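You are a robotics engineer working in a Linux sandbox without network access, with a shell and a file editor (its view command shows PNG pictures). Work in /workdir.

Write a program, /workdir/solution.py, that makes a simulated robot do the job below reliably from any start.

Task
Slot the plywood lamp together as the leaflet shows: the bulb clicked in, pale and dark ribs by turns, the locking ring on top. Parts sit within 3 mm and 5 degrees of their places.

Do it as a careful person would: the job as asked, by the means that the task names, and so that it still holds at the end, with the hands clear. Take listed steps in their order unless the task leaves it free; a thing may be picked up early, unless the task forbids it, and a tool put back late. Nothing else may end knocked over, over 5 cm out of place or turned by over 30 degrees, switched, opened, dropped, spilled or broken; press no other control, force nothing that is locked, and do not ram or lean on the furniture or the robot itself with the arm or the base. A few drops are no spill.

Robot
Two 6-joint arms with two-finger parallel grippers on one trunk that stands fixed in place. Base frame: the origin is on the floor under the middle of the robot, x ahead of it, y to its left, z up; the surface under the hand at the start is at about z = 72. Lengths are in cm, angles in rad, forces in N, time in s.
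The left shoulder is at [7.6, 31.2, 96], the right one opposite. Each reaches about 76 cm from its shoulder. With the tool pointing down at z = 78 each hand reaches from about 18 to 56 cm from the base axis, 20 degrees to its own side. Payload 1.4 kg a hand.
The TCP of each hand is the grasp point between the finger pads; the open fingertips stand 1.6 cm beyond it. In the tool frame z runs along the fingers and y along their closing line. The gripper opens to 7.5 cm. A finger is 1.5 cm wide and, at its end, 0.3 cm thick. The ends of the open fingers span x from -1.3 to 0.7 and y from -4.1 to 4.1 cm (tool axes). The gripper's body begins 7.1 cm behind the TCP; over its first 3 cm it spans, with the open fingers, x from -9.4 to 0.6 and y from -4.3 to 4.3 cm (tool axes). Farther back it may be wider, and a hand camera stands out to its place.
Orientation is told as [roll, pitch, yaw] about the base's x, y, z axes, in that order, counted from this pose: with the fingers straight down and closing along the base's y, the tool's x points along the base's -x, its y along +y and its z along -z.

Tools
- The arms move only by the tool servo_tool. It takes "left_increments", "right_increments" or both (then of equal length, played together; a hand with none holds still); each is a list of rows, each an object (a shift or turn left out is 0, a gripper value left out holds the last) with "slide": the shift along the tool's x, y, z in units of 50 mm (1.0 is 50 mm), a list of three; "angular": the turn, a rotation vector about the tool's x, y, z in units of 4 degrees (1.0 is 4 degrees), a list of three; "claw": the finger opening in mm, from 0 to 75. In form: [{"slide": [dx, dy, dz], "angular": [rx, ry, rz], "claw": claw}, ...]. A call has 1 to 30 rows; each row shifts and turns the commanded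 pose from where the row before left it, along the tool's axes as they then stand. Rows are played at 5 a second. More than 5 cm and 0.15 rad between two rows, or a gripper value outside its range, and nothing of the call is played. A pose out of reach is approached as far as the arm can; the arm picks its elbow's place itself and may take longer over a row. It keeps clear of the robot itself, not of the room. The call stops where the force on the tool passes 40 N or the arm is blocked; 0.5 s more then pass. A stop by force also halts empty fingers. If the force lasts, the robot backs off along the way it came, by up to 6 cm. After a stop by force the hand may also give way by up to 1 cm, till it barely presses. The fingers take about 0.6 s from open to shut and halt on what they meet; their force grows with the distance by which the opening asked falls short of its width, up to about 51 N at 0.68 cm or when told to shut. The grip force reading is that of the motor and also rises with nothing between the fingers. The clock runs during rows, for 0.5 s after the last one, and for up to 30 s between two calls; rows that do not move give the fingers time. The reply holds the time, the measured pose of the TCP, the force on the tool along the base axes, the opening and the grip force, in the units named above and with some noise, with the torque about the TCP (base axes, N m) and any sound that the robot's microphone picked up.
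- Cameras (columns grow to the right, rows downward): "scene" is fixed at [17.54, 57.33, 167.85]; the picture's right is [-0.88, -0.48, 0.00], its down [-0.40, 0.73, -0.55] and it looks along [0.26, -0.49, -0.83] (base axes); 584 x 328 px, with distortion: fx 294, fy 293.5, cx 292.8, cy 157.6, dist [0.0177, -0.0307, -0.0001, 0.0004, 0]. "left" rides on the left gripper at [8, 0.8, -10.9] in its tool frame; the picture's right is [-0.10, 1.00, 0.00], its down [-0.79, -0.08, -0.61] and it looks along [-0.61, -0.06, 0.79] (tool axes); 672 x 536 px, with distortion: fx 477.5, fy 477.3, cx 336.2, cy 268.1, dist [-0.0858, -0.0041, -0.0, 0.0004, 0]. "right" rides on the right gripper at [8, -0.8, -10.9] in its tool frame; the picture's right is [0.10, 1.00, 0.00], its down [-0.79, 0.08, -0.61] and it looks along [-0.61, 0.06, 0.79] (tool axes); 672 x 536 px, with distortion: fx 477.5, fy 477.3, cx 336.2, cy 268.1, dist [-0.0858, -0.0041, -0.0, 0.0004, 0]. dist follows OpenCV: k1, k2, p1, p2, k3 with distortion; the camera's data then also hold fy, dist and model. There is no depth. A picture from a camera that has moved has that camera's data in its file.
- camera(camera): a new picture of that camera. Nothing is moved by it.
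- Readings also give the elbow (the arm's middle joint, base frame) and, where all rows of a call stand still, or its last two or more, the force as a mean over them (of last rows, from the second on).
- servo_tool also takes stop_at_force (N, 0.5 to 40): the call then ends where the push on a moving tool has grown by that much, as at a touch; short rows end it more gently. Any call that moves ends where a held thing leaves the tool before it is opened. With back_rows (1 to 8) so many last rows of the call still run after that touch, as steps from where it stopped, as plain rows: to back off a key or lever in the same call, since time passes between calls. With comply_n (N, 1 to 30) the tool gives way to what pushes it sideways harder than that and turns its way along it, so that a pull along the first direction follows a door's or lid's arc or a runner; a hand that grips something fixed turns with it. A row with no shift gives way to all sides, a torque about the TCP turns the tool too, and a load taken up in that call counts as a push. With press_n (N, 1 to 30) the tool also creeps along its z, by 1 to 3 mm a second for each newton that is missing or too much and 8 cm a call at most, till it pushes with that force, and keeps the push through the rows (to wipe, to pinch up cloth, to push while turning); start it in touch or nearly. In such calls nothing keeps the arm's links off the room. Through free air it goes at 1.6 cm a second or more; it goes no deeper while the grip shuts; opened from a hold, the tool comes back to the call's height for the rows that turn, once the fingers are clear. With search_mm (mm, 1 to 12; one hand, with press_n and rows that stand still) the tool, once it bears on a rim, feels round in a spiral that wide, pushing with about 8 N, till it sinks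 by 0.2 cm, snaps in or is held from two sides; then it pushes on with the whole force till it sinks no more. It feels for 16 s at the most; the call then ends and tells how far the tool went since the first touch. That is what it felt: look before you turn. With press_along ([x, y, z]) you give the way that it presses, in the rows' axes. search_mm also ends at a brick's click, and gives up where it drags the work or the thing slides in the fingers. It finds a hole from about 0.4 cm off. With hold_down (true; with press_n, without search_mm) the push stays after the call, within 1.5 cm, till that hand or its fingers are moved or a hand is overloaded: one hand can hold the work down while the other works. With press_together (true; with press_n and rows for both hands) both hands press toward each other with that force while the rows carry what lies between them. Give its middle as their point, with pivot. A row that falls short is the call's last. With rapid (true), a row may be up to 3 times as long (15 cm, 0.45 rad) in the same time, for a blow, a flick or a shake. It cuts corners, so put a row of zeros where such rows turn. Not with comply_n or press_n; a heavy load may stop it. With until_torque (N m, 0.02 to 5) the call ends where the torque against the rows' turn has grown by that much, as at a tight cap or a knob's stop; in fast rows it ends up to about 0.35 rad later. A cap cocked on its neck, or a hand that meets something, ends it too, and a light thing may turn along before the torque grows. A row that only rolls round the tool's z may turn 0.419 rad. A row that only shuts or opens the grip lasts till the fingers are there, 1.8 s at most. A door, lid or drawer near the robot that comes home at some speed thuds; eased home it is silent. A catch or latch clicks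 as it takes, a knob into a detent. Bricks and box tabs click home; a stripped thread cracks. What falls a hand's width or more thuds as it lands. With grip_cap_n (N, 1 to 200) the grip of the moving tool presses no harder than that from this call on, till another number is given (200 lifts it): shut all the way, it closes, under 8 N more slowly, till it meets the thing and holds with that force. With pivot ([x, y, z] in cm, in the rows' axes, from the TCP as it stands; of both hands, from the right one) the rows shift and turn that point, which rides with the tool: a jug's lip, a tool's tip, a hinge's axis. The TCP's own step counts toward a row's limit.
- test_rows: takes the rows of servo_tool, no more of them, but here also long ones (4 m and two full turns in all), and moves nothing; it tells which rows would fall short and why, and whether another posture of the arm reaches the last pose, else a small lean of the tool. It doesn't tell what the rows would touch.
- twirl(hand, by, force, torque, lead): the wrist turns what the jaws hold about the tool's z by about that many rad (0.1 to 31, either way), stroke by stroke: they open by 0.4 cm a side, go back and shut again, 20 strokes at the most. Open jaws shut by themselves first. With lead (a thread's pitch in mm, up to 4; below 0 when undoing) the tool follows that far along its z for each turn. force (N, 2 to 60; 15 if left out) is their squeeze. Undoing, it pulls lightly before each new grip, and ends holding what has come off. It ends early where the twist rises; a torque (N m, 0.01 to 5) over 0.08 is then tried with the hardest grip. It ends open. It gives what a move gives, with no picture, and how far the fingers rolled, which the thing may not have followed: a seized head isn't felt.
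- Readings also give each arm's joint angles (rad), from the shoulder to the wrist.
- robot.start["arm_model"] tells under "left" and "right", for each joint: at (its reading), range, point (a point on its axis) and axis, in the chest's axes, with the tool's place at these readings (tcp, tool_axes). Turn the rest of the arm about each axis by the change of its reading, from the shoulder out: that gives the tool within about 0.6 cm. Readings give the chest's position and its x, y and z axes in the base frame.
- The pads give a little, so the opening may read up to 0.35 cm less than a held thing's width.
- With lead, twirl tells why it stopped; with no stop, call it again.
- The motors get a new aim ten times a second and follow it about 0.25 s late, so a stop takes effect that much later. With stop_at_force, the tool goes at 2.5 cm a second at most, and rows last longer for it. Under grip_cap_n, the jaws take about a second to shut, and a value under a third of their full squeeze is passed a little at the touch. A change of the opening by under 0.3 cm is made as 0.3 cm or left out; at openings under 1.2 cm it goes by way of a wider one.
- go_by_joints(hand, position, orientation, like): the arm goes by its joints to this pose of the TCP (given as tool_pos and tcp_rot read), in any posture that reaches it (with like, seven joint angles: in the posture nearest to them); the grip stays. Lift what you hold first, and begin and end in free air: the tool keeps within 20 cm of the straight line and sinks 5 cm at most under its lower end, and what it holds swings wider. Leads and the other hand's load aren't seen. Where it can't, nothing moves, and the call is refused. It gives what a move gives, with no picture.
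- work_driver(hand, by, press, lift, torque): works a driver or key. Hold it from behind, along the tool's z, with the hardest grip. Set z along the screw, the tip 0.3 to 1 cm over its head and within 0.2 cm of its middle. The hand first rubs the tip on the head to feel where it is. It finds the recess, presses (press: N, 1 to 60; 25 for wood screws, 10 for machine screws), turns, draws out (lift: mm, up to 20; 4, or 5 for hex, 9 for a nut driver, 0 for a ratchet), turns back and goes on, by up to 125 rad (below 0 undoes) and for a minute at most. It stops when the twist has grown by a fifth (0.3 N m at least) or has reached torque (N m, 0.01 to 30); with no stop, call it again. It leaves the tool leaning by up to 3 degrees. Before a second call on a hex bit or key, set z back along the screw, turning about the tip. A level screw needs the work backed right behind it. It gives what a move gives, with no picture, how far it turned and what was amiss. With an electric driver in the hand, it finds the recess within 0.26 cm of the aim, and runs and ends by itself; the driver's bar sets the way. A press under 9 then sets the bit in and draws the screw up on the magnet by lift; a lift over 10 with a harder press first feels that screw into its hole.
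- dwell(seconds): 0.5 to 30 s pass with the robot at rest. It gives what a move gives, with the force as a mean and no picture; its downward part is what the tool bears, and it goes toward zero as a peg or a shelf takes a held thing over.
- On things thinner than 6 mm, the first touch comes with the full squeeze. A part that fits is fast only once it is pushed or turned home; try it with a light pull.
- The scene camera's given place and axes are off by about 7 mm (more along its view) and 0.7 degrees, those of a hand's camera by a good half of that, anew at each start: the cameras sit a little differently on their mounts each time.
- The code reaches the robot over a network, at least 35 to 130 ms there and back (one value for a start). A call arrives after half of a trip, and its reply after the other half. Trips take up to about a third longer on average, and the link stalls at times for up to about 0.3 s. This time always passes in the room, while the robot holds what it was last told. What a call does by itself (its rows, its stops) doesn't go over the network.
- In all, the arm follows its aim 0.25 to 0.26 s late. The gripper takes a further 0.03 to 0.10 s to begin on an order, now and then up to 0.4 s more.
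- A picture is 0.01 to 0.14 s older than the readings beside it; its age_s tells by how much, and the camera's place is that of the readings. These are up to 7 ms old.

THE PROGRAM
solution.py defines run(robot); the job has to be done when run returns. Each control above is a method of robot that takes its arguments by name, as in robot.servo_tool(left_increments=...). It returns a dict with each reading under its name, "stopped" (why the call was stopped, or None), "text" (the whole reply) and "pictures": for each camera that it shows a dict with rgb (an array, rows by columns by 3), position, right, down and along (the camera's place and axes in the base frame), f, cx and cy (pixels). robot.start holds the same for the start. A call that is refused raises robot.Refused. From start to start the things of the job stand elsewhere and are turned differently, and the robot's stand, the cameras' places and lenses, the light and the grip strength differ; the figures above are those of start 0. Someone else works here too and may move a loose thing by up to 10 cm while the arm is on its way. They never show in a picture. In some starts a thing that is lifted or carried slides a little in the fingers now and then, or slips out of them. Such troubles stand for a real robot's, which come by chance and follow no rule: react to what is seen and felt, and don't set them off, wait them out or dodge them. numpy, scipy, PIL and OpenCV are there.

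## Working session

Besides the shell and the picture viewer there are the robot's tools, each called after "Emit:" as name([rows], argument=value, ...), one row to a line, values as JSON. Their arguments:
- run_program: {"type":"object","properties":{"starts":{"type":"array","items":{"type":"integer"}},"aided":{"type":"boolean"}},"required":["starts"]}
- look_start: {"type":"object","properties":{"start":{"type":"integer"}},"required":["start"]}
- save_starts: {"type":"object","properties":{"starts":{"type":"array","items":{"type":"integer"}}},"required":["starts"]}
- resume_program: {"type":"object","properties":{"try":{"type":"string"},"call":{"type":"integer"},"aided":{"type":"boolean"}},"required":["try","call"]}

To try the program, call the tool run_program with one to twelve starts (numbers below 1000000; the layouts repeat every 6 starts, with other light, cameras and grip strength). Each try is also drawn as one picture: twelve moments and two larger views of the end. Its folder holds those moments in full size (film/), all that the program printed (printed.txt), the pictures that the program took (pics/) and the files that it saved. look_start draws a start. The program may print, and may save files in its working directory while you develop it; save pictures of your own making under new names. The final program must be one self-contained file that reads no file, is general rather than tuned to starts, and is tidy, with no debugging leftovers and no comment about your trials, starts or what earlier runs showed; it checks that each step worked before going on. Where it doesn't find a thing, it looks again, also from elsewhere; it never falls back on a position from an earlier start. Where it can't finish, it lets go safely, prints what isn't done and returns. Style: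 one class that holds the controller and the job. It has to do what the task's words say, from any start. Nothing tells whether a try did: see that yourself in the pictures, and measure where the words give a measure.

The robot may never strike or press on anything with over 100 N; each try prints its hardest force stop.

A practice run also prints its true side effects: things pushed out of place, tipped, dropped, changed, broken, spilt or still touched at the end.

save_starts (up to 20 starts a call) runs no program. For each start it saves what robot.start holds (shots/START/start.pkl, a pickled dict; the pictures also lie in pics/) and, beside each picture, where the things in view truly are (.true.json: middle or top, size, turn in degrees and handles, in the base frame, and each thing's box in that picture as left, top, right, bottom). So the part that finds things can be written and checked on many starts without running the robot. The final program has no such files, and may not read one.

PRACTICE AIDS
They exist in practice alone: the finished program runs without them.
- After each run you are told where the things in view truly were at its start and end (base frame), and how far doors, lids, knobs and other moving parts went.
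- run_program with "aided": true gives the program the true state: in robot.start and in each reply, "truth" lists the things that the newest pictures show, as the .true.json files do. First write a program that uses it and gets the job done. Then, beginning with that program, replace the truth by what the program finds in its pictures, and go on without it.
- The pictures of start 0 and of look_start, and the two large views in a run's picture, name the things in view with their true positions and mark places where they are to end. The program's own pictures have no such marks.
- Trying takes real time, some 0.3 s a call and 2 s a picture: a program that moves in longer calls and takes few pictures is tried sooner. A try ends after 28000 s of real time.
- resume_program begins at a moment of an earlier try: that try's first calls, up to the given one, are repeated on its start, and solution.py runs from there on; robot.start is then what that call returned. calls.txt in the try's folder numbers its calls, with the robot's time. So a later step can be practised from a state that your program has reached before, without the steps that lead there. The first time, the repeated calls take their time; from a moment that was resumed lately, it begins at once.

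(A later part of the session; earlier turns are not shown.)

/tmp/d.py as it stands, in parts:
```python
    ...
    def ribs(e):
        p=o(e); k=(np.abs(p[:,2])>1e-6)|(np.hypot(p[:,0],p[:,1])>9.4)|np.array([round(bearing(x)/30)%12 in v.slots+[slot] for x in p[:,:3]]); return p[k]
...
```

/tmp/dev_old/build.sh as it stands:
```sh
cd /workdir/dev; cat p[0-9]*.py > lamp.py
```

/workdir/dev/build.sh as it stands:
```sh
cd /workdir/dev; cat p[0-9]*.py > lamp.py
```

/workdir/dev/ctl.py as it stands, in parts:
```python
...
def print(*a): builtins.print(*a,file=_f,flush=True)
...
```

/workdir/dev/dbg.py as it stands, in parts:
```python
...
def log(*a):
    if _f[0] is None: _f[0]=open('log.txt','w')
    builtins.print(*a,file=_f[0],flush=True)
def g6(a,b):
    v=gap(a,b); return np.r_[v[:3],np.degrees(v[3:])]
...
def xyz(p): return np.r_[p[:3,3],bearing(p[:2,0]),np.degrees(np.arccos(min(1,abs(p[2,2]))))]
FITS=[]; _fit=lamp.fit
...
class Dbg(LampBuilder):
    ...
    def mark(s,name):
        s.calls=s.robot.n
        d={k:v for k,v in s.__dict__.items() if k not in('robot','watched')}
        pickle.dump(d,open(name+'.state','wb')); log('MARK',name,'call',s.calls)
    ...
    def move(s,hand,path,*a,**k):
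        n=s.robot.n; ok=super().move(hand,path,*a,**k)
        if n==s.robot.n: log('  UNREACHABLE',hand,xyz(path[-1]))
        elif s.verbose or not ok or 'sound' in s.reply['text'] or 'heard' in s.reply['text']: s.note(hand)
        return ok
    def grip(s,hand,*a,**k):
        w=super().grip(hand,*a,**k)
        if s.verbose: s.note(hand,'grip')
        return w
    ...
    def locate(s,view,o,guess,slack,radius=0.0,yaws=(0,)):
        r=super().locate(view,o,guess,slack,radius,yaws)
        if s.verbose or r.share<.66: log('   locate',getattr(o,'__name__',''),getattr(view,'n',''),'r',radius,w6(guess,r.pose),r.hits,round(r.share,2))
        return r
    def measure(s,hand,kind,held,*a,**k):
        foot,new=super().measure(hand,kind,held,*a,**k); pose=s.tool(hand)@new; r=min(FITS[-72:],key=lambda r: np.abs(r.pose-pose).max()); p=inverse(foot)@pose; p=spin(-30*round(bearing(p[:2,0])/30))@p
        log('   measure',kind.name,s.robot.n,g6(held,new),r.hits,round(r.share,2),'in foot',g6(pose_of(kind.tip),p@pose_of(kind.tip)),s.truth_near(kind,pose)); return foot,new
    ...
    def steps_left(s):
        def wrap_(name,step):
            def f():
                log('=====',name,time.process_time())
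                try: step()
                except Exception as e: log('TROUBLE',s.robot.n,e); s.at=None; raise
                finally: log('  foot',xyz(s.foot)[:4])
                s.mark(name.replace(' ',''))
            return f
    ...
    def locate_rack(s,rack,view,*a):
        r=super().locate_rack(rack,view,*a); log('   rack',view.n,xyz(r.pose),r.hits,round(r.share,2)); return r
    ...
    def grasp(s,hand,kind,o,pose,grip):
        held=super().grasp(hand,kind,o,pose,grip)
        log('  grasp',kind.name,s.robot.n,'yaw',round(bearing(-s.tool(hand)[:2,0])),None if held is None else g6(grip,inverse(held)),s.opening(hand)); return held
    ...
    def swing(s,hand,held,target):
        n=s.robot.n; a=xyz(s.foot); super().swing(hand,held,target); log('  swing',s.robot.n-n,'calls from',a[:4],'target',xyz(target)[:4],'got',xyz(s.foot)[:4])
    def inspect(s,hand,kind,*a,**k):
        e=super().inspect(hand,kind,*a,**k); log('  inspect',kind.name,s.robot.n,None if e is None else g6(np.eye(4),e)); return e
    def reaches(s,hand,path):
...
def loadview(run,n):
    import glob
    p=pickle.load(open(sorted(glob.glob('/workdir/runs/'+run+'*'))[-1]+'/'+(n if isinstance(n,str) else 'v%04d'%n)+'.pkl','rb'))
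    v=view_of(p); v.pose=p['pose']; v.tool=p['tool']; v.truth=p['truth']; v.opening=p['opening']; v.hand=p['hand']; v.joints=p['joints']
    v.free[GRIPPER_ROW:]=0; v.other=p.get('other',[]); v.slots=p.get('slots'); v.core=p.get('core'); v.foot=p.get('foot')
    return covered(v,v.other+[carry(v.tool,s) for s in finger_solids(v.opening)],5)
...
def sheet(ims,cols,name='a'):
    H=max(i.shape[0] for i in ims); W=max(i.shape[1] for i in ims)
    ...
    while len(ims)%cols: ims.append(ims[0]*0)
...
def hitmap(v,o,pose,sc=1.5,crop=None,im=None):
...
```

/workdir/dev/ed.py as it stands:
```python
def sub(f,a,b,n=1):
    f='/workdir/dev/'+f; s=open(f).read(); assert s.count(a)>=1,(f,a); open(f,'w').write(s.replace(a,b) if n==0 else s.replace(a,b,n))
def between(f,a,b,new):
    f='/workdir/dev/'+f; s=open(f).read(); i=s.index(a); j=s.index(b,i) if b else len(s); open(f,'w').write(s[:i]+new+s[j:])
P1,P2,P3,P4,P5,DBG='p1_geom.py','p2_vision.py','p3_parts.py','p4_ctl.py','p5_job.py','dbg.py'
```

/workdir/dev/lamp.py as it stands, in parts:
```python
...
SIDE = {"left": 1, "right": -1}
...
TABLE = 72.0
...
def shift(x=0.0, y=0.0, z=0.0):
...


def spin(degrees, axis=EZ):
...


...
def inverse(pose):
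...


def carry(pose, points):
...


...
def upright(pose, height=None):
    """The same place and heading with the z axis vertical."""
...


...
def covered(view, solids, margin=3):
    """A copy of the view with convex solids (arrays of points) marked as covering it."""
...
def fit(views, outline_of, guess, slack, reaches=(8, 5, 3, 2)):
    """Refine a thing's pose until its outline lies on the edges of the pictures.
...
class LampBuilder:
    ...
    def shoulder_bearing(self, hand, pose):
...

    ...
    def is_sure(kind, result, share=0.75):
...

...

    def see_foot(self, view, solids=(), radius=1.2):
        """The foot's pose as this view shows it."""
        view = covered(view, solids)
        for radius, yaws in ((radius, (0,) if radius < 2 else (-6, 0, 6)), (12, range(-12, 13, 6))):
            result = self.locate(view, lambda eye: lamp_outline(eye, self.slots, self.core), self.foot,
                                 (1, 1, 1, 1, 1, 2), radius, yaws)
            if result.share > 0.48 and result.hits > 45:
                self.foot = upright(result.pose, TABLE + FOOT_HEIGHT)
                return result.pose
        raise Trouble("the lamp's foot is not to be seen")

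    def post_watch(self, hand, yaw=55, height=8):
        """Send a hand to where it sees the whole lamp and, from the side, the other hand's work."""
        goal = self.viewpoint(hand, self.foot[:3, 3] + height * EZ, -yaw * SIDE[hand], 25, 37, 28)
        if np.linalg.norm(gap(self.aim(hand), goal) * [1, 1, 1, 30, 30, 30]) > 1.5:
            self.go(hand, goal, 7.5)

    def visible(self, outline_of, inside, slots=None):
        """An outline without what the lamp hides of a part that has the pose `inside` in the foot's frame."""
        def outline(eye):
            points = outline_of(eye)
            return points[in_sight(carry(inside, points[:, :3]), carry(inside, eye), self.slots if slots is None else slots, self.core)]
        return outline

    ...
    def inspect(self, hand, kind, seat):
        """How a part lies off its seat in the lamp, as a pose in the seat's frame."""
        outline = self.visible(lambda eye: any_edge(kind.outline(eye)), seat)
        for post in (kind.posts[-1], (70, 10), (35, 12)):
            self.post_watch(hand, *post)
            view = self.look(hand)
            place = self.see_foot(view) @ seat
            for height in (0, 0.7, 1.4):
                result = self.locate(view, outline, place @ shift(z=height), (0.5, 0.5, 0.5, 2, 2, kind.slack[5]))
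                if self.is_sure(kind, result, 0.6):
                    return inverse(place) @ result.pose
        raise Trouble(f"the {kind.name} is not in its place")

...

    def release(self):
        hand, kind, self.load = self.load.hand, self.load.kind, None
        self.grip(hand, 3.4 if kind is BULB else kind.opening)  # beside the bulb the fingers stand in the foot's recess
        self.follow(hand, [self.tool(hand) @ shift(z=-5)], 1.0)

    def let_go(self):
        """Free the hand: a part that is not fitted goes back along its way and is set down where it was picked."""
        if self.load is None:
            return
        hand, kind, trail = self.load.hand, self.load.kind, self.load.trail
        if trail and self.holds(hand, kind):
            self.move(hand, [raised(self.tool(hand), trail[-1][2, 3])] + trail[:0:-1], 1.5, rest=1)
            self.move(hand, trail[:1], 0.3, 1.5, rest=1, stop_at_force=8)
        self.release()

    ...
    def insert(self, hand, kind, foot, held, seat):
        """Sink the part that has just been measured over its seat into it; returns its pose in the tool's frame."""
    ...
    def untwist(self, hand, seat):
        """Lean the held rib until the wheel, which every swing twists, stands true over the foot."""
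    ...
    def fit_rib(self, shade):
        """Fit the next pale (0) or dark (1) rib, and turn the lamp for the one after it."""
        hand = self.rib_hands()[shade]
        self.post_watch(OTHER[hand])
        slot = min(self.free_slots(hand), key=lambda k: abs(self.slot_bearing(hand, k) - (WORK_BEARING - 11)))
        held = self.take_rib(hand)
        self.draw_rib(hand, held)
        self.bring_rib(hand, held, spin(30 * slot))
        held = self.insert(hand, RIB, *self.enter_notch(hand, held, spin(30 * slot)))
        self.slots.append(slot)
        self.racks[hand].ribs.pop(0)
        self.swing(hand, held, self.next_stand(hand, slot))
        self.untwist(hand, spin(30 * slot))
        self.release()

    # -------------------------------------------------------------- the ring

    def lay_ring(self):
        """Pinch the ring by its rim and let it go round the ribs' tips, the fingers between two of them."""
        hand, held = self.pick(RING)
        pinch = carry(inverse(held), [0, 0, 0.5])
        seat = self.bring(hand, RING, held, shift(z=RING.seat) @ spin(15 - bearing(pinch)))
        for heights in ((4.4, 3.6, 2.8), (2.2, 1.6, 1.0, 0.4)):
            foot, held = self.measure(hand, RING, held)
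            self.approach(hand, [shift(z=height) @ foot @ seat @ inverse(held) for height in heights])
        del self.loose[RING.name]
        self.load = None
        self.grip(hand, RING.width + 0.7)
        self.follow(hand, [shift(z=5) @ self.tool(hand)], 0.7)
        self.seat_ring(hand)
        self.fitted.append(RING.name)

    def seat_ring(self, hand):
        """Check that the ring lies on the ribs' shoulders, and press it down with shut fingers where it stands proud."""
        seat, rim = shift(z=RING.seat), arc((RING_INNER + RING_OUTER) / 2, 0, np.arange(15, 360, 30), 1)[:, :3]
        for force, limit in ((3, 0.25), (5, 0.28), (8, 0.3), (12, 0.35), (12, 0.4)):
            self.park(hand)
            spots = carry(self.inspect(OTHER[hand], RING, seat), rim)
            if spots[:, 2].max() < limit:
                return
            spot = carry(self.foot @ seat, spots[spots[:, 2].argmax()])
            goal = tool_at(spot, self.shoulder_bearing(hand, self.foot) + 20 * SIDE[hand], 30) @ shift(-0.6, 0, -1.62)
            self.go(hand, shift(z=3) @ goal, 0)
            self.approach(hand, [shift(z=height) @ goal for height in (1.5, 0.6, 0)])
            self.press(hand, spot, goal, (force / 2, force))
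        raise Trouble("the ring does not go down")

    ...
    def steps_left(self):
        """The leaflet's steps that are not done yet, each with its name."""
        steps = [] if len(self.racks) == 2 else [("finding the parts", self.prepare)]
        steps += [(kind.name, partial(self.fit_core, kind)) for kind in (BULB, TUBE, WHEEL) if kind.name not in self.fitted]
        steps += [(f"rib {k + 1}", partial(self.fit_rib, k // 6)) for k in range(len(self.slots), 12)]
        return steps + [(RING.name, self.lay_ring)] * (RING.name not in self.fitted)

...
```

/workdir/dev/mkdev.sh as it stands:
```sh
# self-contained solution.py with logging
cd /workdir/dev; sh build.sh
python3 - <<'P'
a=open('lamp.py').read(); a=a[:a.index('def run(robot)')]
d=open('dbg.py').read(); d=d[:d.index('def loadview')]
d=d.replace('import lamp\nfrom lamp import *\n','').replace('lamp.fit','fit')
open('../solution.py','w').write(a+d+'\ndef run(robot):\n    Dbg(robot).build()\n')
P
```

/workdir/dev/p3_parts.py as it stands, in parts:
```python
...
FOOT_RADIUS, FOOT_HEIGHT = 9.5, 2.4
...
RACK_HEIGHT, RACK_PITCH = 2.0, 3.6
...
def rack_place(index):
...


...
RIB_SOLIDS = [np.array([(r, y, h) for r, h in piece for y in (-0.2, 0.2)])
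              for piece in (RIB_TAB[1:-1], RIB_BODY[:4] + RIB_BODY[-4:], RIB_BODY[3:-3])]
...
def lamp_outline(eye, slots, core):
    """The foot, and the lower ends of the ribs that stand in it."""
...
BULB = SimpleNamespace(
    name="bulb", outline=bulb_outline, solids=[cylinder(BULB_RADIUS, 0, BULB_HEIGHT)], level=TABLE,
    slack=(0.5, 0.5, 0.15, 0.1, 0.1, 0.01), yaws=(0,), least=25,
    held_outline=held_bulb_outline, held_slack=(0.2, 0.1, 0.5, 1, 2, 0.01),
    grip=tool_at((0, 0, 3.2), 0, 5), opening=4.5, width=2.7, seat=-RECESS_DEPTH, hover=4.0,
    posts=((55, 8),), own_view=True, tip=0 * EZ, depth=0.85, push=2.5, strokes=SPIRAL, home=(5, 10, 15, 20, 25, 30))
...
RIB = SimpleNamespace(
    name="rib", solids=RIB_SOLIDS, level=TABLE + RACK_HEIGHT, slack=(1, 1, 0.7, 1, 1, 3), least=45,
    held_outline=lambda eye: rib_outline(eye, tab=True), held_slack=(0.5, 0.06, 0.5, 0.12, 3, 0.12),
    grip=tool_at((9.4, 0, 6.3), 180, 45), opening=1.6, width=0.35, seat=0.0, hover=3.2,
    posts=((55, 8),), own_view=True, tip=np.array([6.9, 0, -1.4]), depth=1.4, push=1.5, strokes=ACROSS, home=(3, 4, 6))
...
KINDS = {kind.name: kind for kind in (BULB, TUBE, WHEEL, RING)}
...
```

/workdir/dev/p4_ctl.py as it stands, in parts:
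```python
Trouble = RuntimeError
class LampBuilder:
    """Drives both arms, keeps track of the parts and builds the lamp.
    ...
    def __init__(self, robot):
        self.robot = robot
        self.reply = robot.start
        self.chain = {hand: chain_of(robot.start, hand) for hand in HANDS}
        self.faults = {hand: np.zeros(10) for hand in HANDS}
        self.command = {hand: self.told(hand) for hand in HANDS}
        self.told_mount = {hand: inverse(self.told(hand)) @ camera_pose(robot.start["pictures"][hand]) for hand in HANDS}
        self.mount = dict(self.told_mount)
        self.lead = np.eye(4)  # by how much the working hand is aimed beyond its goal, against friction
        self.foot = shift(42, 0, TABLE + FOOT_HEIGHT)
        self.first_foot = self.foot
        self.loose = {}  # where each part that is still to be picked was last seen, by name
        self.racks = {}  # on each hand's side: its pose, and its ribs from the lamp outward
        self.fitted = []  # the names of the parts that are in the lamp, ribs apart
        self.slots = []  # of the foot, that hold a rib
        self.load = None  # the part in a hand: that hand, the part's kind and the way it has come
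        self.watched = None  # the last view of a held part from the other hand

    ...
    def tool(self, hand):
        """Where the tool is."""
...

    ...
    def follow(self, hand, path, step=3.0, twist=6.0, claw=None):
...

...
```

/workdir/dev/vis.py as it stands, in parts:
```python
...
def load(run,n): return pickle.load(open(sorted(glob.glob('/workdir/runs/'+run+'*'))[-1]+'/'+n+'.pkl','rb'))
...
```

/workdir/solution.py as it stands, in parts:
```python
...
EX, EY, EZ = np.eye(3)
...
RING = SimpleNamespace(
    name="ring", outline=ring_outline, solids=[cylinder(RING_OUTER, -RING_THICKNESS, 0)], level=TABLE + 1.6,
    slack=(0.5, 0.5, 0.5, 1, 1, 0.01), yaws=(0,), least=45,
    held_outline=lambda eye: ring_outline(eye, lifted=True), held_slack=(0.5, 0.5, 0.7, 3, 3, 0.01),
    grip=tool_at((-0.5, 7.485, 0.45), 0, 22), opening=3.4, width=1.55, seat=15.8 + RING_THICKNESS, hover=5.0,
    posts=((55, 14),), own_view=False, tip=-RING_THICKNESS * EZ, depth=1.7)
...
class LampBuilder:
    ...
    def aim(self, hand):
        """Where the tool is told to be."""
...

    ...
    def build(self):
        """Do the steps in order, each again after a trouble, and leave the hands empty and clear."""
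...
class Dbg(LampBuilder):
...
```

```bash
cd /workdir/dev; cp -r /workdir/dev /workdir/dev_bak_029 2>/dev/null; python3 - <<'E'
from ed import *
between(P5,'    def see_foot(','    def post_watch(','''    def locate_lamp(self, view, guess, radius, yaws=(0,)):
        return self.locate(view, lambda eye: lamp_outline(eye, self.slots, self.core), guess, (1, 1, 1, 1, 1, 2), radius, yaws)

    def see_foot(self, view, solids=(), radius=1.2):
        """The foot's pose as this view shows it."""
        view = covered(view, solids)
        for radius, yaws in ((radius, (0,) if radius < 2 else (-6, 0, 6)), (12, range(-12, 13, 6))):
            result = self.locate_lamp(view, self.foot, radius, yaws)
            if result.share > 0.48 and result.hits > 45:
                self.foot = upright(result.pose, TABLE + FOOT_HEIGHT)
                return result.pose
        raise Trouble("the lamp's foot is not to be seen")

''')
sub(P5,'def visible(self, outline_of, inside, slots=None):','def visible(self, outline_of, inside):')
sub(P5,'self.slots if slots is None else slots, self.core)]','self.slots, self.core)]')
between(P5,'            for height in (0, 0.7, 1.4):','        raise Trouble(f"the {kind.name} is not in its place")','''            results = [fit([view], outline, place @ shift(z=height), (0.5, 0.5, 0.5, 2, 2, kind.slack[5]))
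                       for height in (0, 0.7, 1.4)]
            best = max(results, key=lambda result: result.score)
            if self.is_sure(kind, best, 0.6):
                return inverse(place) @ best.pose
''')
between(P5,'    def release(self):','    def let_go(','''    def release(self):
        """Open the fingers and draw them back; from a rib on the level, so that they cannot drag it up."""
        hand, kind, self.load = self.load.hand, self.load.kind, None
        self.grip(hand, 3.4 if kind is BULB else kind.opening)  # beside the bulb the fingers stand in the foot's recess
        self.follow(hand, [self.tool(hand) @ (shift(2.7, 0, -2.4) if kind is RIB else shift(z=-5))], 1.0)

''')
sub(P5,'''        self.racks[hand].ribs.pop(0)
        self.swing(''','''        self.racks[hand].ribs.pop(0)
        self.unchecked = hand, slot
        self.swing(''')
sub(P5,'''        self.untwist(hand, spin(30 * slot))
        self.release()
''','''        self.untwist(hand, spin(30 * slot))
        self.release()

    def check_rib(self, hand, slot):
        """Look at the rib that was let go last; while it stands proud, take it again and sink it."""
        seat, self.slots = spin(30 * slot), [k for k in self.slots if k != slot]
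        for _ in range(3):
            place = seat @ self.inspect(hand, RIB, seat)
            if carry(place, RIB.tip)[2] < RIB.tip[2] + 0.35:
                self.slots.append(slot)
                self.unchecked = None
                return
            held = self.grasp(hand, RIB, self.locate_lamp, self.foot, place @ RIB.grip)
            if held is not None:
                self.load.trail = []
                self.insert(hand, RIB, *self.measure(hand, RIB, held @ place), seat)
                self.release()
        raise Trouble("a rib does not stay in its slot")
''')
sub(P5,'''        steps += [(f"rib {k + 1}"''','''        steps += [("checking a rib", partial(self.check_rib, *self.unchecked))] if self.unchecked else []
        steps += [(f"rib {k + 1}"''')
sub(P5,'self.shoulder_bearing(hand, self.foot) + 20 * SIDE[hand], 30) @ shift(-0.6, 0, -1.62)','self.shoulder_bearing(hand, self.foot), 39) @ shift(-0.6, 0, -1.62)')
sub(P4,'''        self.load = None  # the part''','''        self.unchecked = None  # the hand and the slot of a rib that is fitted but has not been looked at yet
        self.load = None  # the part''')
sub(P3,'name="rib", solids=RIB_SOLIDS, level=TABLE + RACK_HEIGHT, slack=(1, 1, 0.7, 1, 1, 3), least=45,','''name="rib", outline=rib_outline, solids=RIB_SOLIDS, level=TABLE + RACK_HEIGHT,
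    slack=(1, 1, 0.7, 1, 1, 3), least=45,''')
sub(DBG,'''        e=super().inspect(hand,kind,*a,**k); log('  inspect',kind.name,s.robot.n,None if e is None else g6(np.eye(4),e)); return e''',
'''        n=s.robot.n
        e=super().inspect(hand,kind,*a,**k); log('  inspect',kind.name,s.robot.n,g6(np.eye(4),e),'tip %.2f'%(carry(e,kind.tip)[2]-kind.tip[2]),s.robot.n-n,'calls',[(r.hits,round(r.share,2)) for r in FITS[-3:]]); return e''')
sub(DBG,"s.mark(name.replace(' ',''))","s.mark(name.replace(' ','')+(str(len(s.slots)) if name.startswith('check') else ''))")
E
sh mkdev.sh; python3 - <<'E'
# offline: best-score inspect on earlier core/ring views, and a rib inspection on the ring views
import sys; sys.path.insert(0,'/workdir/dev')
from dbg import *
import glob,re
for d in sorted(glob.glob('/workdir/runs/029_start*'))[::2]+['/workdir/runs/029_start42']:
    run=d.split('/')[-1]; L=open(d+'/log.txt').read(); out=[]
    for name,n,old in re.findall(r'inspect (\w+) (\d+) (\[.*\])',L):
        v=loadview(run,int(n)); c=LampBuilder.__new__(LampBuilder); c.slots=v.slots; c.fitted=[0]*len(v.core); c.foot=v.foot
        c.post_watch=lambda *a:None; c.look=lambda h:v; k=KINDS[name]
        e=c.inspect('left',k,shift(z=k.seat)); out.append((name,g6(np.eye(4),e)[:3]))
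    print(run,*out)
E
```

```text
029_start31 ('bulb', array([-0.03,  0.03,  0.01])) ('tube', array([ 0.06, -0.07, -0.13])) ('wheel', array([-0.07,  0.05,  0.03])) ('ring', array([ 0.04, -0.11,  0.02]))
029_start33 ('bulb', array([ 0.06, -0.07, -0.09])) ('tube', array([ 0.09, -0.12, -0.12])) ('wheel', array([-0.04,  0.  ,  0.02])) ('ring', array([ 0.02, -0.01, -0.01]))
029_start35 ('bulb', array([ 0.06, -0.04, -0.06])) ('tube', array([ 0.1 , -0.12, -0.12])) ('wheel', array([-0.08, -0.02,  0.02])) ('ring', array([ 0.01,  0.03, -0.03]))
029_start37 ('bulb', array([-0.08,  0.11,  0.14])) ('tube', array([ 0.07, -0.06, -0.13])) ('wheel', array([-0.1 ,  0.05,  0.03])) ('ring', array([ 0.07,  0.07, -0.02]))
029_start39 ('bulb', array([ 0.02, -0.02, -0.04])) ('tube', array([ 0.14, -0.12, -0.16])) ('wheel', array([-0.07,  0.01,  0.01])) ('ring', array([-0.07, -0.01, -0.  ]))
029_start41 ('bulb', array([ 0.09, -0.08, -0.09])) ('tube', array([ 0.11, -0.14, -0.13])) ('wheel', array([-0.13, -0.05,  0.01])) ('ring', array([ 0.02, -0.01,  0.01]))
029_start42 ('bulb', array([ 0.04, -0.06, -0.09])) ('tube', array([ 0.06, -0.04, -0.09])) ('wheel', array([-0.07,  0.01,  0.01])) ('ring', array([ 0.03, -0.33,  1.25]))
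```

```bash
cd /workdir/dev; sh mkdev.sh; python3 - <<'E'
s=open('../solution.py').read()
s=s.replace("def run(robot):\n    Dbg(robot).build()",'''class Spoil(Dbg):
    "development test of the remedies: leaves some ribs proud on purpose, and presses the ring once"
    def untwist(s,hand,seat):
        super().untwist(hand,seat)
        if len(s.slots) in (1,5,8,12):
            place=s.foot@seat; t=s.aim(hand); out=0.3 if len(s.slots)!=8 else -0.25
            s.follow(hand,[place@shift(*d)@inverse(place)@t for d in ((0,0,2.0),(out*1.5,0,2.0),(out*1.5,0,1.5))],0.4)
            log('  SPOILT')
    once=0
    def inspect(s,hand,kind,seat):
        e=super().inspect(hand,kind,seat)
        if kind is RING and s.once<2:
            s.once+=1; return spin(100*s.once)@spin(2.5,EX)@spin(-100*s.once)@e
        return e
def run(robot):
    Spoil(robot).build()''')
open('../solution.py','w').write(s)
E
```

```text
(no output)
```

Emit:
run_program(starts=[42,31])

```text
start 42: the program ran to its end; ended at 841 s after 610 calls; force stops 0; side effects: none; picture: runs/030_start42/film.png
truly, at the start (base frame, cm): lamp foot middle [43.8, -4.6, 73.2], turned -92.0 degrees; diffuser tube middle [62.9, -6.5, 80.0], turned -101.0 degrees; notched wheel middle [36.1, -30.0, 73.7], turned -76.0 degrees; pale rib middle [56.8, 34.2, 81.9], turned 167.0 degrees; pale rib middle [55.9, 30.7, 81.9], turned 167.0 degrees; pale rib middle [55.1, 27.2, 81.9], turned 167.0 degrees; pale rib middle [54.3, 23.7, 81.9], turned 167.0 degrees; pale rib middle [53.5, 20.2, 81.9], turned 167.0 degrees; pale rib middle [52.7, 16.7, 81.9], turned 167.0 degrees; dark rib middle [51.6, -22.4, 81.9], turned -172.0 degrees; dark rib middle [52.2, -25.9, 81.9], turned -172.0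 degrees; dark rib middle [52.7, -29.5, 81.9], turned -172.0 degrees; dark rib middle [53.2, -33.0, 81.9], turned -172.0 degrees; dark rib middle [53.7, -36.6, 81.9], turned -172.0 degrees; dark rib middle [54.2, -40.2, 81.9], turned -172.0 degrees; locking ring middle [34.5, 20.9, 73.3], turned -83.0 degrees
truly, at the end (base frame, cm): lamp foot middle [45.0, -1.3, 73.2], turned 56.0 degrees; diffuser tube middle [45.1, -1.4, 81.0], turned 51.0 degrees; notched wheel middle [45.0, -1.3, 89.9], turned 116.0 degrees; pale rib middle [40.7, -7.7, 82.4], turned -125.0 degrees; pale rib middle [37.3, -0.8, 82.4], turned 176.0 degrees; pale rib middle [41.7, 5.6, 82.4], turned 115.0 degrees; pale rib middle [49.4, 5.1, 82.4], turned 55.0 degrees; pale rib middle [52.7, -1.9, 82.4], turned -5.0 degrees; pale rib middle [48.4, -8.3, 82.4], turned -65.0 degrees; dark rib middle [51.4, -5.6, 82.4], turned -35.0 degrees; dark rib middle [44.0, -19.0, 74.3], turned 86.0 degrees; dark rib middle [52.5, -29.5, 81.9], turned -171.0 degrees; dark rib middle [53.0, -33.1, 81.9], turned -171.0 degrees; dark rib middle [53.6, -36.6, 81.9], turned -171.0 degrees; dark rib middle [54.2, -40.2, 81.9], turned -171.0 degrees; locking ring middle [34.5, 20.9, 73.3], turned -83.0 degrees
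checking a rib: the rib is not in its place
checking a rib: the rib is not in its place
checking a rib: the rib is not in its place
checking a rib: the rib is not in its place
checking a rib: the rib is not in its place
Not done: checking a rib, rib 8, rib 9, rib 10, rib 11, rib 12, ring.

start 31: the program ran to its end; ended at 886 s after 612 calls; force stops 0; side effects: none; picture: runs/030_start31/film.png
truly, at the start (base frame, cm): lamp foot middle [42.8, -1.0, 73.2], turned -86.0 degrees; diffuser tube middle [62.9, -3.8, 80.0], turned -103.0 degrees; notched wheel middle [34.6, -29.9, 73.7], turned -59.0 degrees; pale rib middle [53.6, 30.5, 81.9], turned -156.0 degrees; pale rib middle [55.1, 27.2, 81.9], turned -156.0 degrees; pale rib middle [56.6, 23.9, 81.9], turned -156.0 degrees; pale rib middle [58.1, 20.6, 81.9], turned -156.0 degrees; pale rib middle [59.6, 17.4, 81.9], turned -156.0 degrees; pale rib middle [61.0, 14.1, 81.9], turned -156.0 degrees; dark rib middle [51.0, -25.6, 81.9], turned -179.0 degrees; dark rib middle [51.1, -29.2, 81.9], turned -179.0 degrees; dark rib middle [51.2, -32.8, 81.9], turned -179.0 degrees; dark rib middle [51.3, -36.4, 81.9], turned -179.0 degrees; dark rib middle [51.3, -40.0, 81.9], turned -179.0 degrees; dark rib middle [51.4, -43.6, 81.9], turned -179.0 degrees; locking ring middle [37.2, 22.1, 73.3], turned -102.0 degrees
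truly, at the end (base frame, cm): lamp foot middle [45.6, -1.5, 73.2], turned 62.0 degrees; diffuser tube middle [45.6, -1.5, 81.0], turned 48.0 degrees; notched wheel middle [45.6, -1.4, 89.9], turned 121.0 degrees; pale rib middle [41.9, -8.2, 82.4], turned -119.0 degrees; pale rib middle [37.8, -1.6, 82.5], turned -179.0 degrees; pale rib middle [41.6, 5.1, 82.5], turned 121.0 degrees; pale rib middle [49.3, 5.3, 82.5], turned 61.0 degrees; pale rib middle [53.3, -1.3, 82.4], turned 1.0 degrees; pale rib middle [49.6, -8.0, 82.4], turned -59.0 degrees; dark rib middle [52.3, -5.2, 82.4], turned -29.0 degrees; dark rib middle [49.2, -19.0, 73.3], turned 149.0 degrees; dark rib middle [50.9, -32.9, 82.0], turned -178.0 degrees; dark rib middle [51.1, -36.5, 81.9], turned -178.0 degrees; dark rib middle [51.2, -40.0, 81.9], turned -178.0 degrees; dark rib middle [51.4, -43.6, 81.9], turned -178.0 degrees; locking ring middle [37.2, 22.1, 73.3], turned -102.0 degrees
checking a rib: the rib is not in its place
checking a rib: the rib is not in its place
checking a rib: the rib is not in its place
checking a rib: the rib is not in its place
checking a rib: the rib is not in its place
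Not done: checking a rib, rib 8, rib 9, rib 10, rib 11, rib 12, ring.
```

```bash
cd /workdir/dev; for r in 030_start42 030_start31; do echo $r; awk '/===== checking/{f=1} /===== rib/{f=0} f||/SPOILT/' ../runs/$r/log.txt | grep -vE "MARK|foot \[|=====" | cut -c1-170 | head -70; done
```

```text
030_start42
  SPOILT
  inspect rib 218 [ 0.2  -0.08  1.11  0.52 -1.47  0.33] tip 1.29 3 calls [(136, 0.89), (146, 0.96), (146, 0.96)]
  grasp rib 228 yaw -85 [ 0.16 -0.1   0.1  -0.02  0.25 -0.14] 0.32
    > 233 before [-0.18 -0.18  1.95 -0.3   0.42 -0.12] [1.2, 1.0, -0.8]
    > 234  [ 0.09  0.16  1.33  0.16 -0.07  0.11] [0.5, 1.0, 2.5]
    > 235  [ 0.04  0.25  1.3   0.23 -0.06  0.08] [0.8, 0.5, 3.0]
    > 236  [-0.07  0.35  1.33  0.39  0.25  0.29] [1.4, 0.6, 2.0]
    > 237  [ 0.28 -0.3   1.34 -0.42 -0.28  0.42] [-2.6, 1.2, 0.0]
    > 238  [ 0.18 -0.02  0.78 -0.43 -0.22  0.2 ] [0.5, -1.3, 0.4]
   seek rib True
    > 239  [-0.03  0.21  0.14  0.39 -0.14  0.  ] [0.6, -0.1, -0.5]
    > 240  [-0.01  0.25 -0.13  0.42 -0.32  0.1 ] [1.0, -0.7, 3.6]
    > 241  [-0.02  0.28 -0.22  0.63 -0.19  0.21] [-1.4, 0.4, 5.3]
    > 242  [ 0.01  0.16 -0.02  0.29 -0.27  0.03] [-0.4, 0.7, 0.0]
  inspect rib 249 [ 0.01 -0.01 -0.07 -0.34 -0.11 -0.18] tip -0.06 3 calls [(145, 0.95), (135, 0.89), (51, 0.33)]
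  inspect rib 296 [-0.03 -0.05 -0.01 -0.26 -0.07 -0.14] tip -0.01 3 calls [(145, 0.95), (138, 0.91), (61, 0.4)]
  inspect rib 343 [ 0.01  0.01  0.12 -0.38  0.25 -0.13] tip 0.09 3 calls [(148, 0.97), (149, 0.98), (56, 0.37)]
  inspect rib 390 [-0.05  0.02 -0.05 -0.34 -0.05 -0.45] tip -0.05 3 calls [(147, 0.97), (91, 0.6), (68, 0.44)]
  SPOILT
  inspect rib 436 [ 0.01  0.09  0.01 -0.6   0.04 -0.84] tip 0.00 3 calls [(146, 0.96), (142, 0.93), (61, 0.4)]
  inspect rib 484 [-0.16  0.11 -0.13 -0.38  0.   -1.07] tip -0.13 3 calls [(148, 0.97), (147, 0.97), (133, 0.87)]
  inspect rib 530 [-0.13  0.31 -0.13  0.03 -0.04 -1.02] tip -0.13 3 calls [(140, 0.92), (126, 0.83), (82, 0.54)]
  SPOILT
TROUBLE 584 the rib is not in its place
TROUBLE 590 the rib is not in its place
TROUBLE 596 the rib is not in its place
TROUBLE 602 the rib is not in its place
TROUBLE 608 the rib is not in its place
030_start31
  SPOILT
  inspect rib 211 [ 0.34  0.02  0.76  0.69  1.28 -0.28] tip 0.60 5 calls [(106, 0.7), (116, 0.8), (105, 0.71)]
  grasp rib 221 yaw -85 [-0.02 -0.01  0.07 -0.19 -0.14 -0.15] 0.32
    > 226 before [-0.04  0.01  2.03  0.17 -0.02  0.32] [0.7, -0.3, -0.4]
    > 227  [-0.03 -0.03  1.6  -0.14  0.05  0.41] [-0.1, -1.0, 2.4]
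    > 228  [-0.05 -0.01  1.58 -0.04 -0.05  0.34] [-1.0, 1.0, 2.2]
    > 229  [-0.14  0.19  1.57  0.03  0.02  0.04] [0.4, 0.5, 2.7]
    > 230  [-0.01 -0.36  1.6   0.07 -0.27  0.33] [-3.6, 1.5, 4.0]
    > 231  [-0.2  -0.12  1.58 -0.06  0.11  0.33] [-0.2, 1.1, 4.3]
    > 232  [-0.2  -0.11  1.58  0.02  0.13  0.26] [-0.5, 0.2, 4.2]
   seek rib False
    > 238 before [ 0.01  0.06  1.69 -0.05 -0.2   0.01] [-0.1, 0.9, -0.6]
    > 239  [-0.02 -0.04  1.33 -0.04 -0.15  0.12] [-0.7, 1.0, 2.0]
    > 240  [ 0.03 -0.05  1.26  0.1  -0.24  0.13] [-1.5, 2.0, 3.8]
    > 241  [-0.02  0.07  1.28  0.05  0.09  0.12] [0.4, 0.5, 2.6]
    > 242  [ 0.25 -0.32  0.59  0.19 -0.57  0.23] [-0.6, -0.3, 0.6]
   seek rib True
    > 243  [ 0.04  0.08  0.05  0.45 -0.06  0.2 ] [0.2, 0.9, 5.5]
    > 244  [0.05 0.09 0.02 0.39 0.21 0.38] [1.3, 1.6, 8.3]
    > 245  [ 0.05  0.15 -0.08  0.52  0.16  0.45] [-0.5, 1.1, 6.8]
    > 246  [ 0.06 -0.02  0.09  0.25  0.36  0.29] [-1.7, 0.9, 0.1]
  inspect rib 253 [-0.02 -0.08  0.04 -0.27  0.14  0.4 ] tip 0.02 3 calls [(147, 0.97), (148, 0.97), (53, 0.35)]
  inspect rib 304 [-0.01 -0.07 -0.09 -0.09 -0.18 -0.14] tip -0.07 3 calls [(150, 0.99), (148, 0.97), (60, 0.41)]
  inspect rib 350 [-0.04  0.05 -0.01 -0.44 -0.02 -0.73] tip -0.00 3 calls [(149, 0.98), (118, 0.78), (56, 0.38)]
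  inspect rib 397 [-0.06  0.07 -0.05 -0.24  0.04 -1.09] tip -0.05 3 calls [(146, 0.96), (127, 0.84), (65, 0.42)]
  SPOILT
  inspect rib 445 [-0.05 -0.06 -0.03 -0.2   0.06 -0.13] tip -0.04 3 calls [(147, 0.97), (146, 0.96), (65, 0.42)]
  inspect rib 489 [-0.03 -0.12  0.11 -0.3   0.52  0.95] tip 0.04 3 calls [(149, 0.98), (150, 0.99), (126, 0.82)]
  inspect rib 535 [-0.17  0.33 -0.22 -0.09 -0.12 -0.82] tip -0.20 3 calls [(136, 0.89), (136, 0.89), (86, 0.56)]
  SPOILT
TROUBLE 586 the rib is not in its place
TROUBLE 592 the rib is not in its place
TROUBLE 598 the rib is not in its place
TROUBLE 604 the rib is not in its place
TROUBLE 610 the rib is not in its place
```

```bash
cd /workdir/dev; sec(){ awk "/===== $2 /{f=1;next} /=====/{f=0} f" ../runs/$1/log.txt; }; sec 029_start41 "rib 2" | head -12 | cut -c1-200;  sec 029_start41 "rib 3" | head -12 | cut -c1-200; echo; sec 028_start19 "tube" | head -14 | cut -c1-260; sec 029_start41 "rib 11" | grep -v "    >" | cut -c1-200
```

```text
   locate  204 r 5 [-1.39 -0.27  0.18 -0.62 -0.98 -2.33] 208 0.61
   rack 204 [ 60.94  25.71  74.12 178.74   0.98] 257 0.76
   locate  206 r 1.0 [ 0.25  0.04 -0.24 -0.51 -1.01  0.95] 112 0.46
   locate  206 r 0.0 [ 0.04  0.04 -0.21 -0.44  0.65  0.37] 148 0.59
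   rack 206 [  61.23   25.8    73.67 -179.92    1.88] 148 0.59
   locate  211 r 1.0 [ 0.04 -0.07  0.02  0.06 -0.08 -0.03] 81 0.42
   locate  211 r 0.0 [-0.01 -0.    0.    0.02  0.   -0.01] 104 0.54
   rack 211 [  61.26   25.73   73.69 -179.97    1.88] 104 0.54
  grasp rib 212 yaw 1 None 1.63
   locate  215 r 12 [-0.07 -0.07  0.14 -0.46 -0.77 -0.  ] 205 0.65
   rack 215 [ 60.97  25.66  74.04 178.78   0.85] 266 0.84
   locate  217 r 1.0 [ 0.07  0.09 -0.06  0.   -1.72  0.94] 107 0.45
   locate  259 r 5 [-0.17  0.21 -0.1  -1.04 -0.58 -1.53] 204 0.65
   rack 259 [ 60.81  25.88  73.89 177.25   1.13] 231 0.74
   locate  261 r 1.0 [ 0.28 -0.15 -0.2  -0.58 -1.38  1.58] 154 0.57
   locate  261 r 0.0 [-0.03  0.   -0.06  0.01  0.23  0.02] 163 0.61
   rack 261 [ 61.05  25.74  73.63 178.86   2.3 ] 163 0.61
   locate  266 r 1.0 [ 0.16 -0.06  0.14  0.01 -0.7   0.34] 88 0.39
   locate  266 r 0.0 [-0.   -0.01  0.    0.04 -0.1  -0.11] 101 0.45
   rack 266 [ 61.21  25.66  73.77 179.1    2.92] 101 0.45
  grasp rib 267 yaw 0 None 1.6
   rack 270 [ 60.82  25.6   73.84 177.06   1.06] 230 0.79
   locate  272 r 1.0 [ 0.15  0.09  0.02 -0.04 -1.02  1.21] 112 0.4
   locate  272 r 0.0 [-0.    0.03 -0.06 -0.01  0.19  0.21] 167 0.61

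  grasp tube 92 yaw 23 None 7.5
  grasp tube 106 yaw 22 None 7.5
  grasp tube 120 yaw 22 None 7.5
  grasp tube 136 yaw 23 [-0.11 -0.06 -0.    0.2   0.16 -0.01] 4.9
  137  r at [62.01 -6.46 92.29] lag [0. 0. 0. 0. 0. 0.] F [-4.8, -2.8, -1.0] w 0.0 stopped in row 8 (right hand): the held thing left the tool; the commanded pose is now the 
TROUBLE 137 the right hand was kept from its goal
  foot [43.38 -6.2  74.4   2.68]
  grasp tube 154 yaw 22 [ 0.1   0.06  0.01 -0.03  0.41 -0.08] 4.86
   measure tube 159 [ 0.04 -0.1  -0.11  0.69 -0.23  0.02] 71 0.87 in foot [-0.64 -0.51 21.18 -0.33  1.31  0.07] 
   measure tube 166 [ 0.07  0.09  0.04 -0.33 -0.26  0.03] 82 1.0 in foot [ 0.2   0.04 17.45 -0.37 -0.32 -0.04] 
    > 169 before [ 0.08  0.03  1.67 -0.03 -0.07 -0.05] [-0.4, -0.7, -0.2]
    > 170  [ 0.09  0.11  1.38  0.19 -0.14 -0.08] [-1.0, -1.4, 2.9]
    > 171  [ 0.09  0.12  1.38  0.38 -0.09 -0.05] [0.1, 1.0, 4.9]
    > 172  [-0.03  0.28  1.34  0.58  0.07  0.19] [-0.7, -0.4, 4.5]
   rack 629 [  56.41  -33.95   73.94 -179.77    0.71] 266 0.94
   rack 631 [  56.54  -33.63   73.94 -179.41    0.31] 182 0.91
   rack 636 [  56.56  -33.63   73.96 -179.45    0.3 ] 161 0.91
  grasp rib 639 yaw 1 [-0.04 -0.07  0.08  0.13 -0.07  0.08] 0.32
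  draw 641 2 calls [ 0.17 -0.25  0.03 -0.07 -0.31 -0.88] 120 0.88 
   measure rib 644 [ 0.    0.07 -0.14  0.04  0.04 -0.16] 95 0.68 in foot [ 2.57 -0.32  2.98 -0.03  0.06 -0.05] 
   wheel 644 [ 0.03 -0.27 15.29  0.14  0.14 -0.18] 76 0.88 
   locate <lambda> 650 r 1.2 [-0.23  0.22 -0.06  0.25  0.07  0.51] 132 0.64
   measure rib 650 [ 0.02 -0.   -0.08  0.04 -0.    0.01] 69 0.56 in foot [ 0.11  0.02  2.43  1.45  0.33 -0.13] 
   wheel 650 [-0.9  -0.15 15.35  0.43 -1.59 -0.21] 73 0.86 
   measure rib 653 [ 0.03  0.    0.08 -0.05 -0.24 -0.02] 94 0.68 in foot [ 2.73 -0.23  2.65  1.17 -0.42 -0.27] 
   wheel 653 [ 0.   -0.21 15.3   0.26 -0.03 -0.46] 75 0.87 
   locate <lambda> 659 r 1.2 [-0.19  0.18 -0.1   0.57  0.07  0.61] 126 0.63
   measure rib 659 [ 0.14  0.02 -0.15  0.03 -1.59  0.06] 66 0.54 in foot [ 0.1  -0.13  2.69  0.98 -1.19  0.11] 
   wheel 659 [-0.89  0.17 15.21  0.6  -2.05  1.79] 46 0.55 NONE
   measure rib 662 [-0.13  0.01  0.15 -0.03  1.73 -0.06] 89 0.67 in foot [ 2.55 -0.25  2.51  1.12  1.29  0.14] 
   wheel 662 [-0.   -0.19 15.28  0.27  0.06 -0.2 ] 73 0.85 
   measure rib 668 [ 0.04 -0.01  0.02  0.04 -0.26  0.  ] 69 0.57 in foot [ 0.34 -0.04  2.24  0.42 -0.19  0.12] 
   wheel 668 [ 0.03 -0.15 15.25  0.24  0.28 -1.44] 71 0.82 
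   seek rib True
   measure rib 679 [ 0.01 -0.01 -0.07 -0.07 -0.14  0.03] 53 0.64 in foot [-0.04  0.01 -0.08  0.64  0.38  0.15] 
  swing 5 calls from [ 44.3   -3.13  74.4  -92.49] target [ 44.   -2.5  74.4 -32. ] got [ 44.4   -2.83  74.4  -33.26]
   wheel 685 [-0.08 -0.08 15.22  0.59 -0.21 -1.44] 48 0.86 
   wheel 687 [-0.06 -0.08 15.21  0.6  -0.31 -1.23] 46 0.84 
  foot [ 44.4   -2.96  74.4  -33.33]
MARK rib11 call 689
```

```bash
cd /workdir/dev; sec(){ awk "/===== $2 /{f=1;next} /=====/{f=0} f" ../runs/$1/log.txt; }; for k in 1 2 3 4 5 6; do sec 029_start41 "rib $k" | grep -E "rack|grasp|draw"; done; python3 - <<'E'
from dbg import *
ims=[]
c=LampBuilder.__new__(LampBuilder)
for n,idx,g in ((204,[1,2,3,4,5],(60.94,25.71,74,178.74)),(206,[1,2,3,4,5],(60.94,25.71,74,178.74)),(211,[1,2,3,4,5],(61.23,25.8,73.8,180)),(259,[2,3,4,5],(60.81,25.88,74,177.25)),(261,[2,3,4,5],(60.81,25.88,74,177.25)),(266,[2,3,4,5],(61.05,25.74,73.7,178.86))):
    v=loadview('029_start41',n)
    st=pickle.load(open('/workdir/runs/029_start41/rib%d.state'%(6-len(idx)),'rb')); idx=st['racks']['left'].ribs
    r=c.locate_rack(idx,v,shift(*g[:3])@spin(g[3]),1.0); print(n,idx,xyz(r.pose),r.hits,r.share)
    ims.append(cv2.rotate(hitmap(v,partial(rack_outline,ribs={k:rack_place(k) for k in idx}),r.pose,1),cv2.ROTATE_180))
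sheet(ims,3)
E
```

```text
   rack 158 [  62.3    25.96   73.91 -179.03    0.81] 334 0.91
   rack 160 [  62.09   25.7    73.94 -178.76    0.93] 179 0.85
   rack 165 [  62.17   25.65   73.92 -178.79    0.7 ] 148 0.88
  grasp rib 168 yaw 1 [ 0.11 -0.02 -0.01  0.21 -0.11 -0.09] 0.32
  draw 170 2 calls [ 0.6   0.35  0.09 -0.3  -0.35 -0.42] 71 0.6 
   rack 204 [ 60.94  25.71  74.12 178.74   0.98] 257 0.76
   rack 206 [  61.23   25.8    73.67 -179.92    1.88] 148 0.59
   rack 211 [  61.26   25.73   73.69 -179.97    1.88] 104 0.54
  grasp rib 212 yaw 1 None 1.63
   rack 215 [ 60.97  25.66  74.04 178.78   0.85] 266 0.84
   rack 217 [  61.04   25.83   73.98 -179.86    2.19] 148 0.62
   rack 222 [ 61.03  25.79  73.84 179.74   0.48] 175 0.88
  grasp rib 225 yaw 0 [-0.08 -0.02  0.03  0.09  0.03 -0.14] 0.32
  draw 227 2 calls [-0.13 -0.1  -0.13  0.96  0.56  0.51] 99 0.68 
   rack 259 [ 60.81  25.88  73.89 177.25   1.13] 231 0.74
   rack 261 [ 61.05  25.74  73.63 178.86   2.3 ] 163 0.61
   rack 266 [ 61.21  25.66  73.77 179.1    2.92] 101 0.45
  grasp rib 267 yaw 0 None 1.6
   rack 270 [ 60.82  25.6   73.84 177.06   1.06] 230 0.79
   rack 272 [ 60.97  25.71  73.81 178.49   1.69] 167 0.61
   rack 277 [ 60.91  25.57  73.76 178.02   0.23] 167 0.74
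  grasp rib 280 yaw -2 [ 0.03  0.01 -0.02  0.13 -0.   -0.17] 0.32
  draw 282 2 calls [-0.25 -0.02  0.03  0.23  1.85  1.06] 86 0.48 
   rack 321 [ 60.81  25.97  73.73 176.85   0.95] 215 0.73
   rack 323 [ 60.92  25.61  73.6  177.17   0.14] 167 0.69
   rack 328 [ 60.92  25.54  73.71 177.29   0.15] 148 0.66
  grasp rib 331 yaw -3 [ 0.19 -0.03  0.06 -0.03  0.26 -0.04] 0.32
  draw 333 2 calls [-0.12  0.31 -0.07  0.13 -0.76 -1.31] 66 0.34 
   rack 366 [ 60.72  26.08  73.56 176.91   1.04] 215 0.76
   rack 368 [ 60.79  25.67  73.57 177.24   0.13] 132 0.66
   rack 373 [ 60.74  25.59  73.64 177.41   0.25] 118 0.67
  grasp rib 376 yaw -3 [ 0.18  0.02  0.02 -0.03 -0.   -0.19] 0.32
  draw 378 2 calls [ 0.5   0.15  0.39 -2.   -1.08  2.91] 92 0.67 
   rack 409 [ 60.78  25.97  73.28 177.13   1.38] 184 0.8
   rack 411 [ 60.53  25.88  73.56 178.69   0.85] 134 0.81
   rack 416 [ 60.6   25.82  73.58 179.01   1.06] 128 0.93
  grasp rib 419 yaw -2 [ 0.29  0.01  0.01  0.14  0.43 -0.07] 0.32
  draw 421 2 calls [ 0.74  0.07  0.66 -2.01 -1.25  2.8 ] 93 0.92 
204 [4, 3, 2, 1, 0] [ 60.94  25.72  74.12 178.78   0.99] 258 0.7588235294117647
206 [4, 3, 2, 1, 0] [  61.06   25.82   74.   -179.75    2.1 ] 167 0.6872427983539094
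211 [4, 3, 2, 1, 0] [ 61.03  25.73  73.82 179.62   0.51] 156 0.8387096774193549
259 [3, 2, 1, 0] [ 60.81  25.88  73.89 177.25   1.13] 231 0.7380191693290735
261 [3, 2, 1, 0] [ 60.92  25.78  73.9  178.48   1.59] 170 0.6227106227106227
266 [3, 2, 1, 0] [ 60.91  25.68  73.75 178.44   0.39] 156 0.7027027027027027
```

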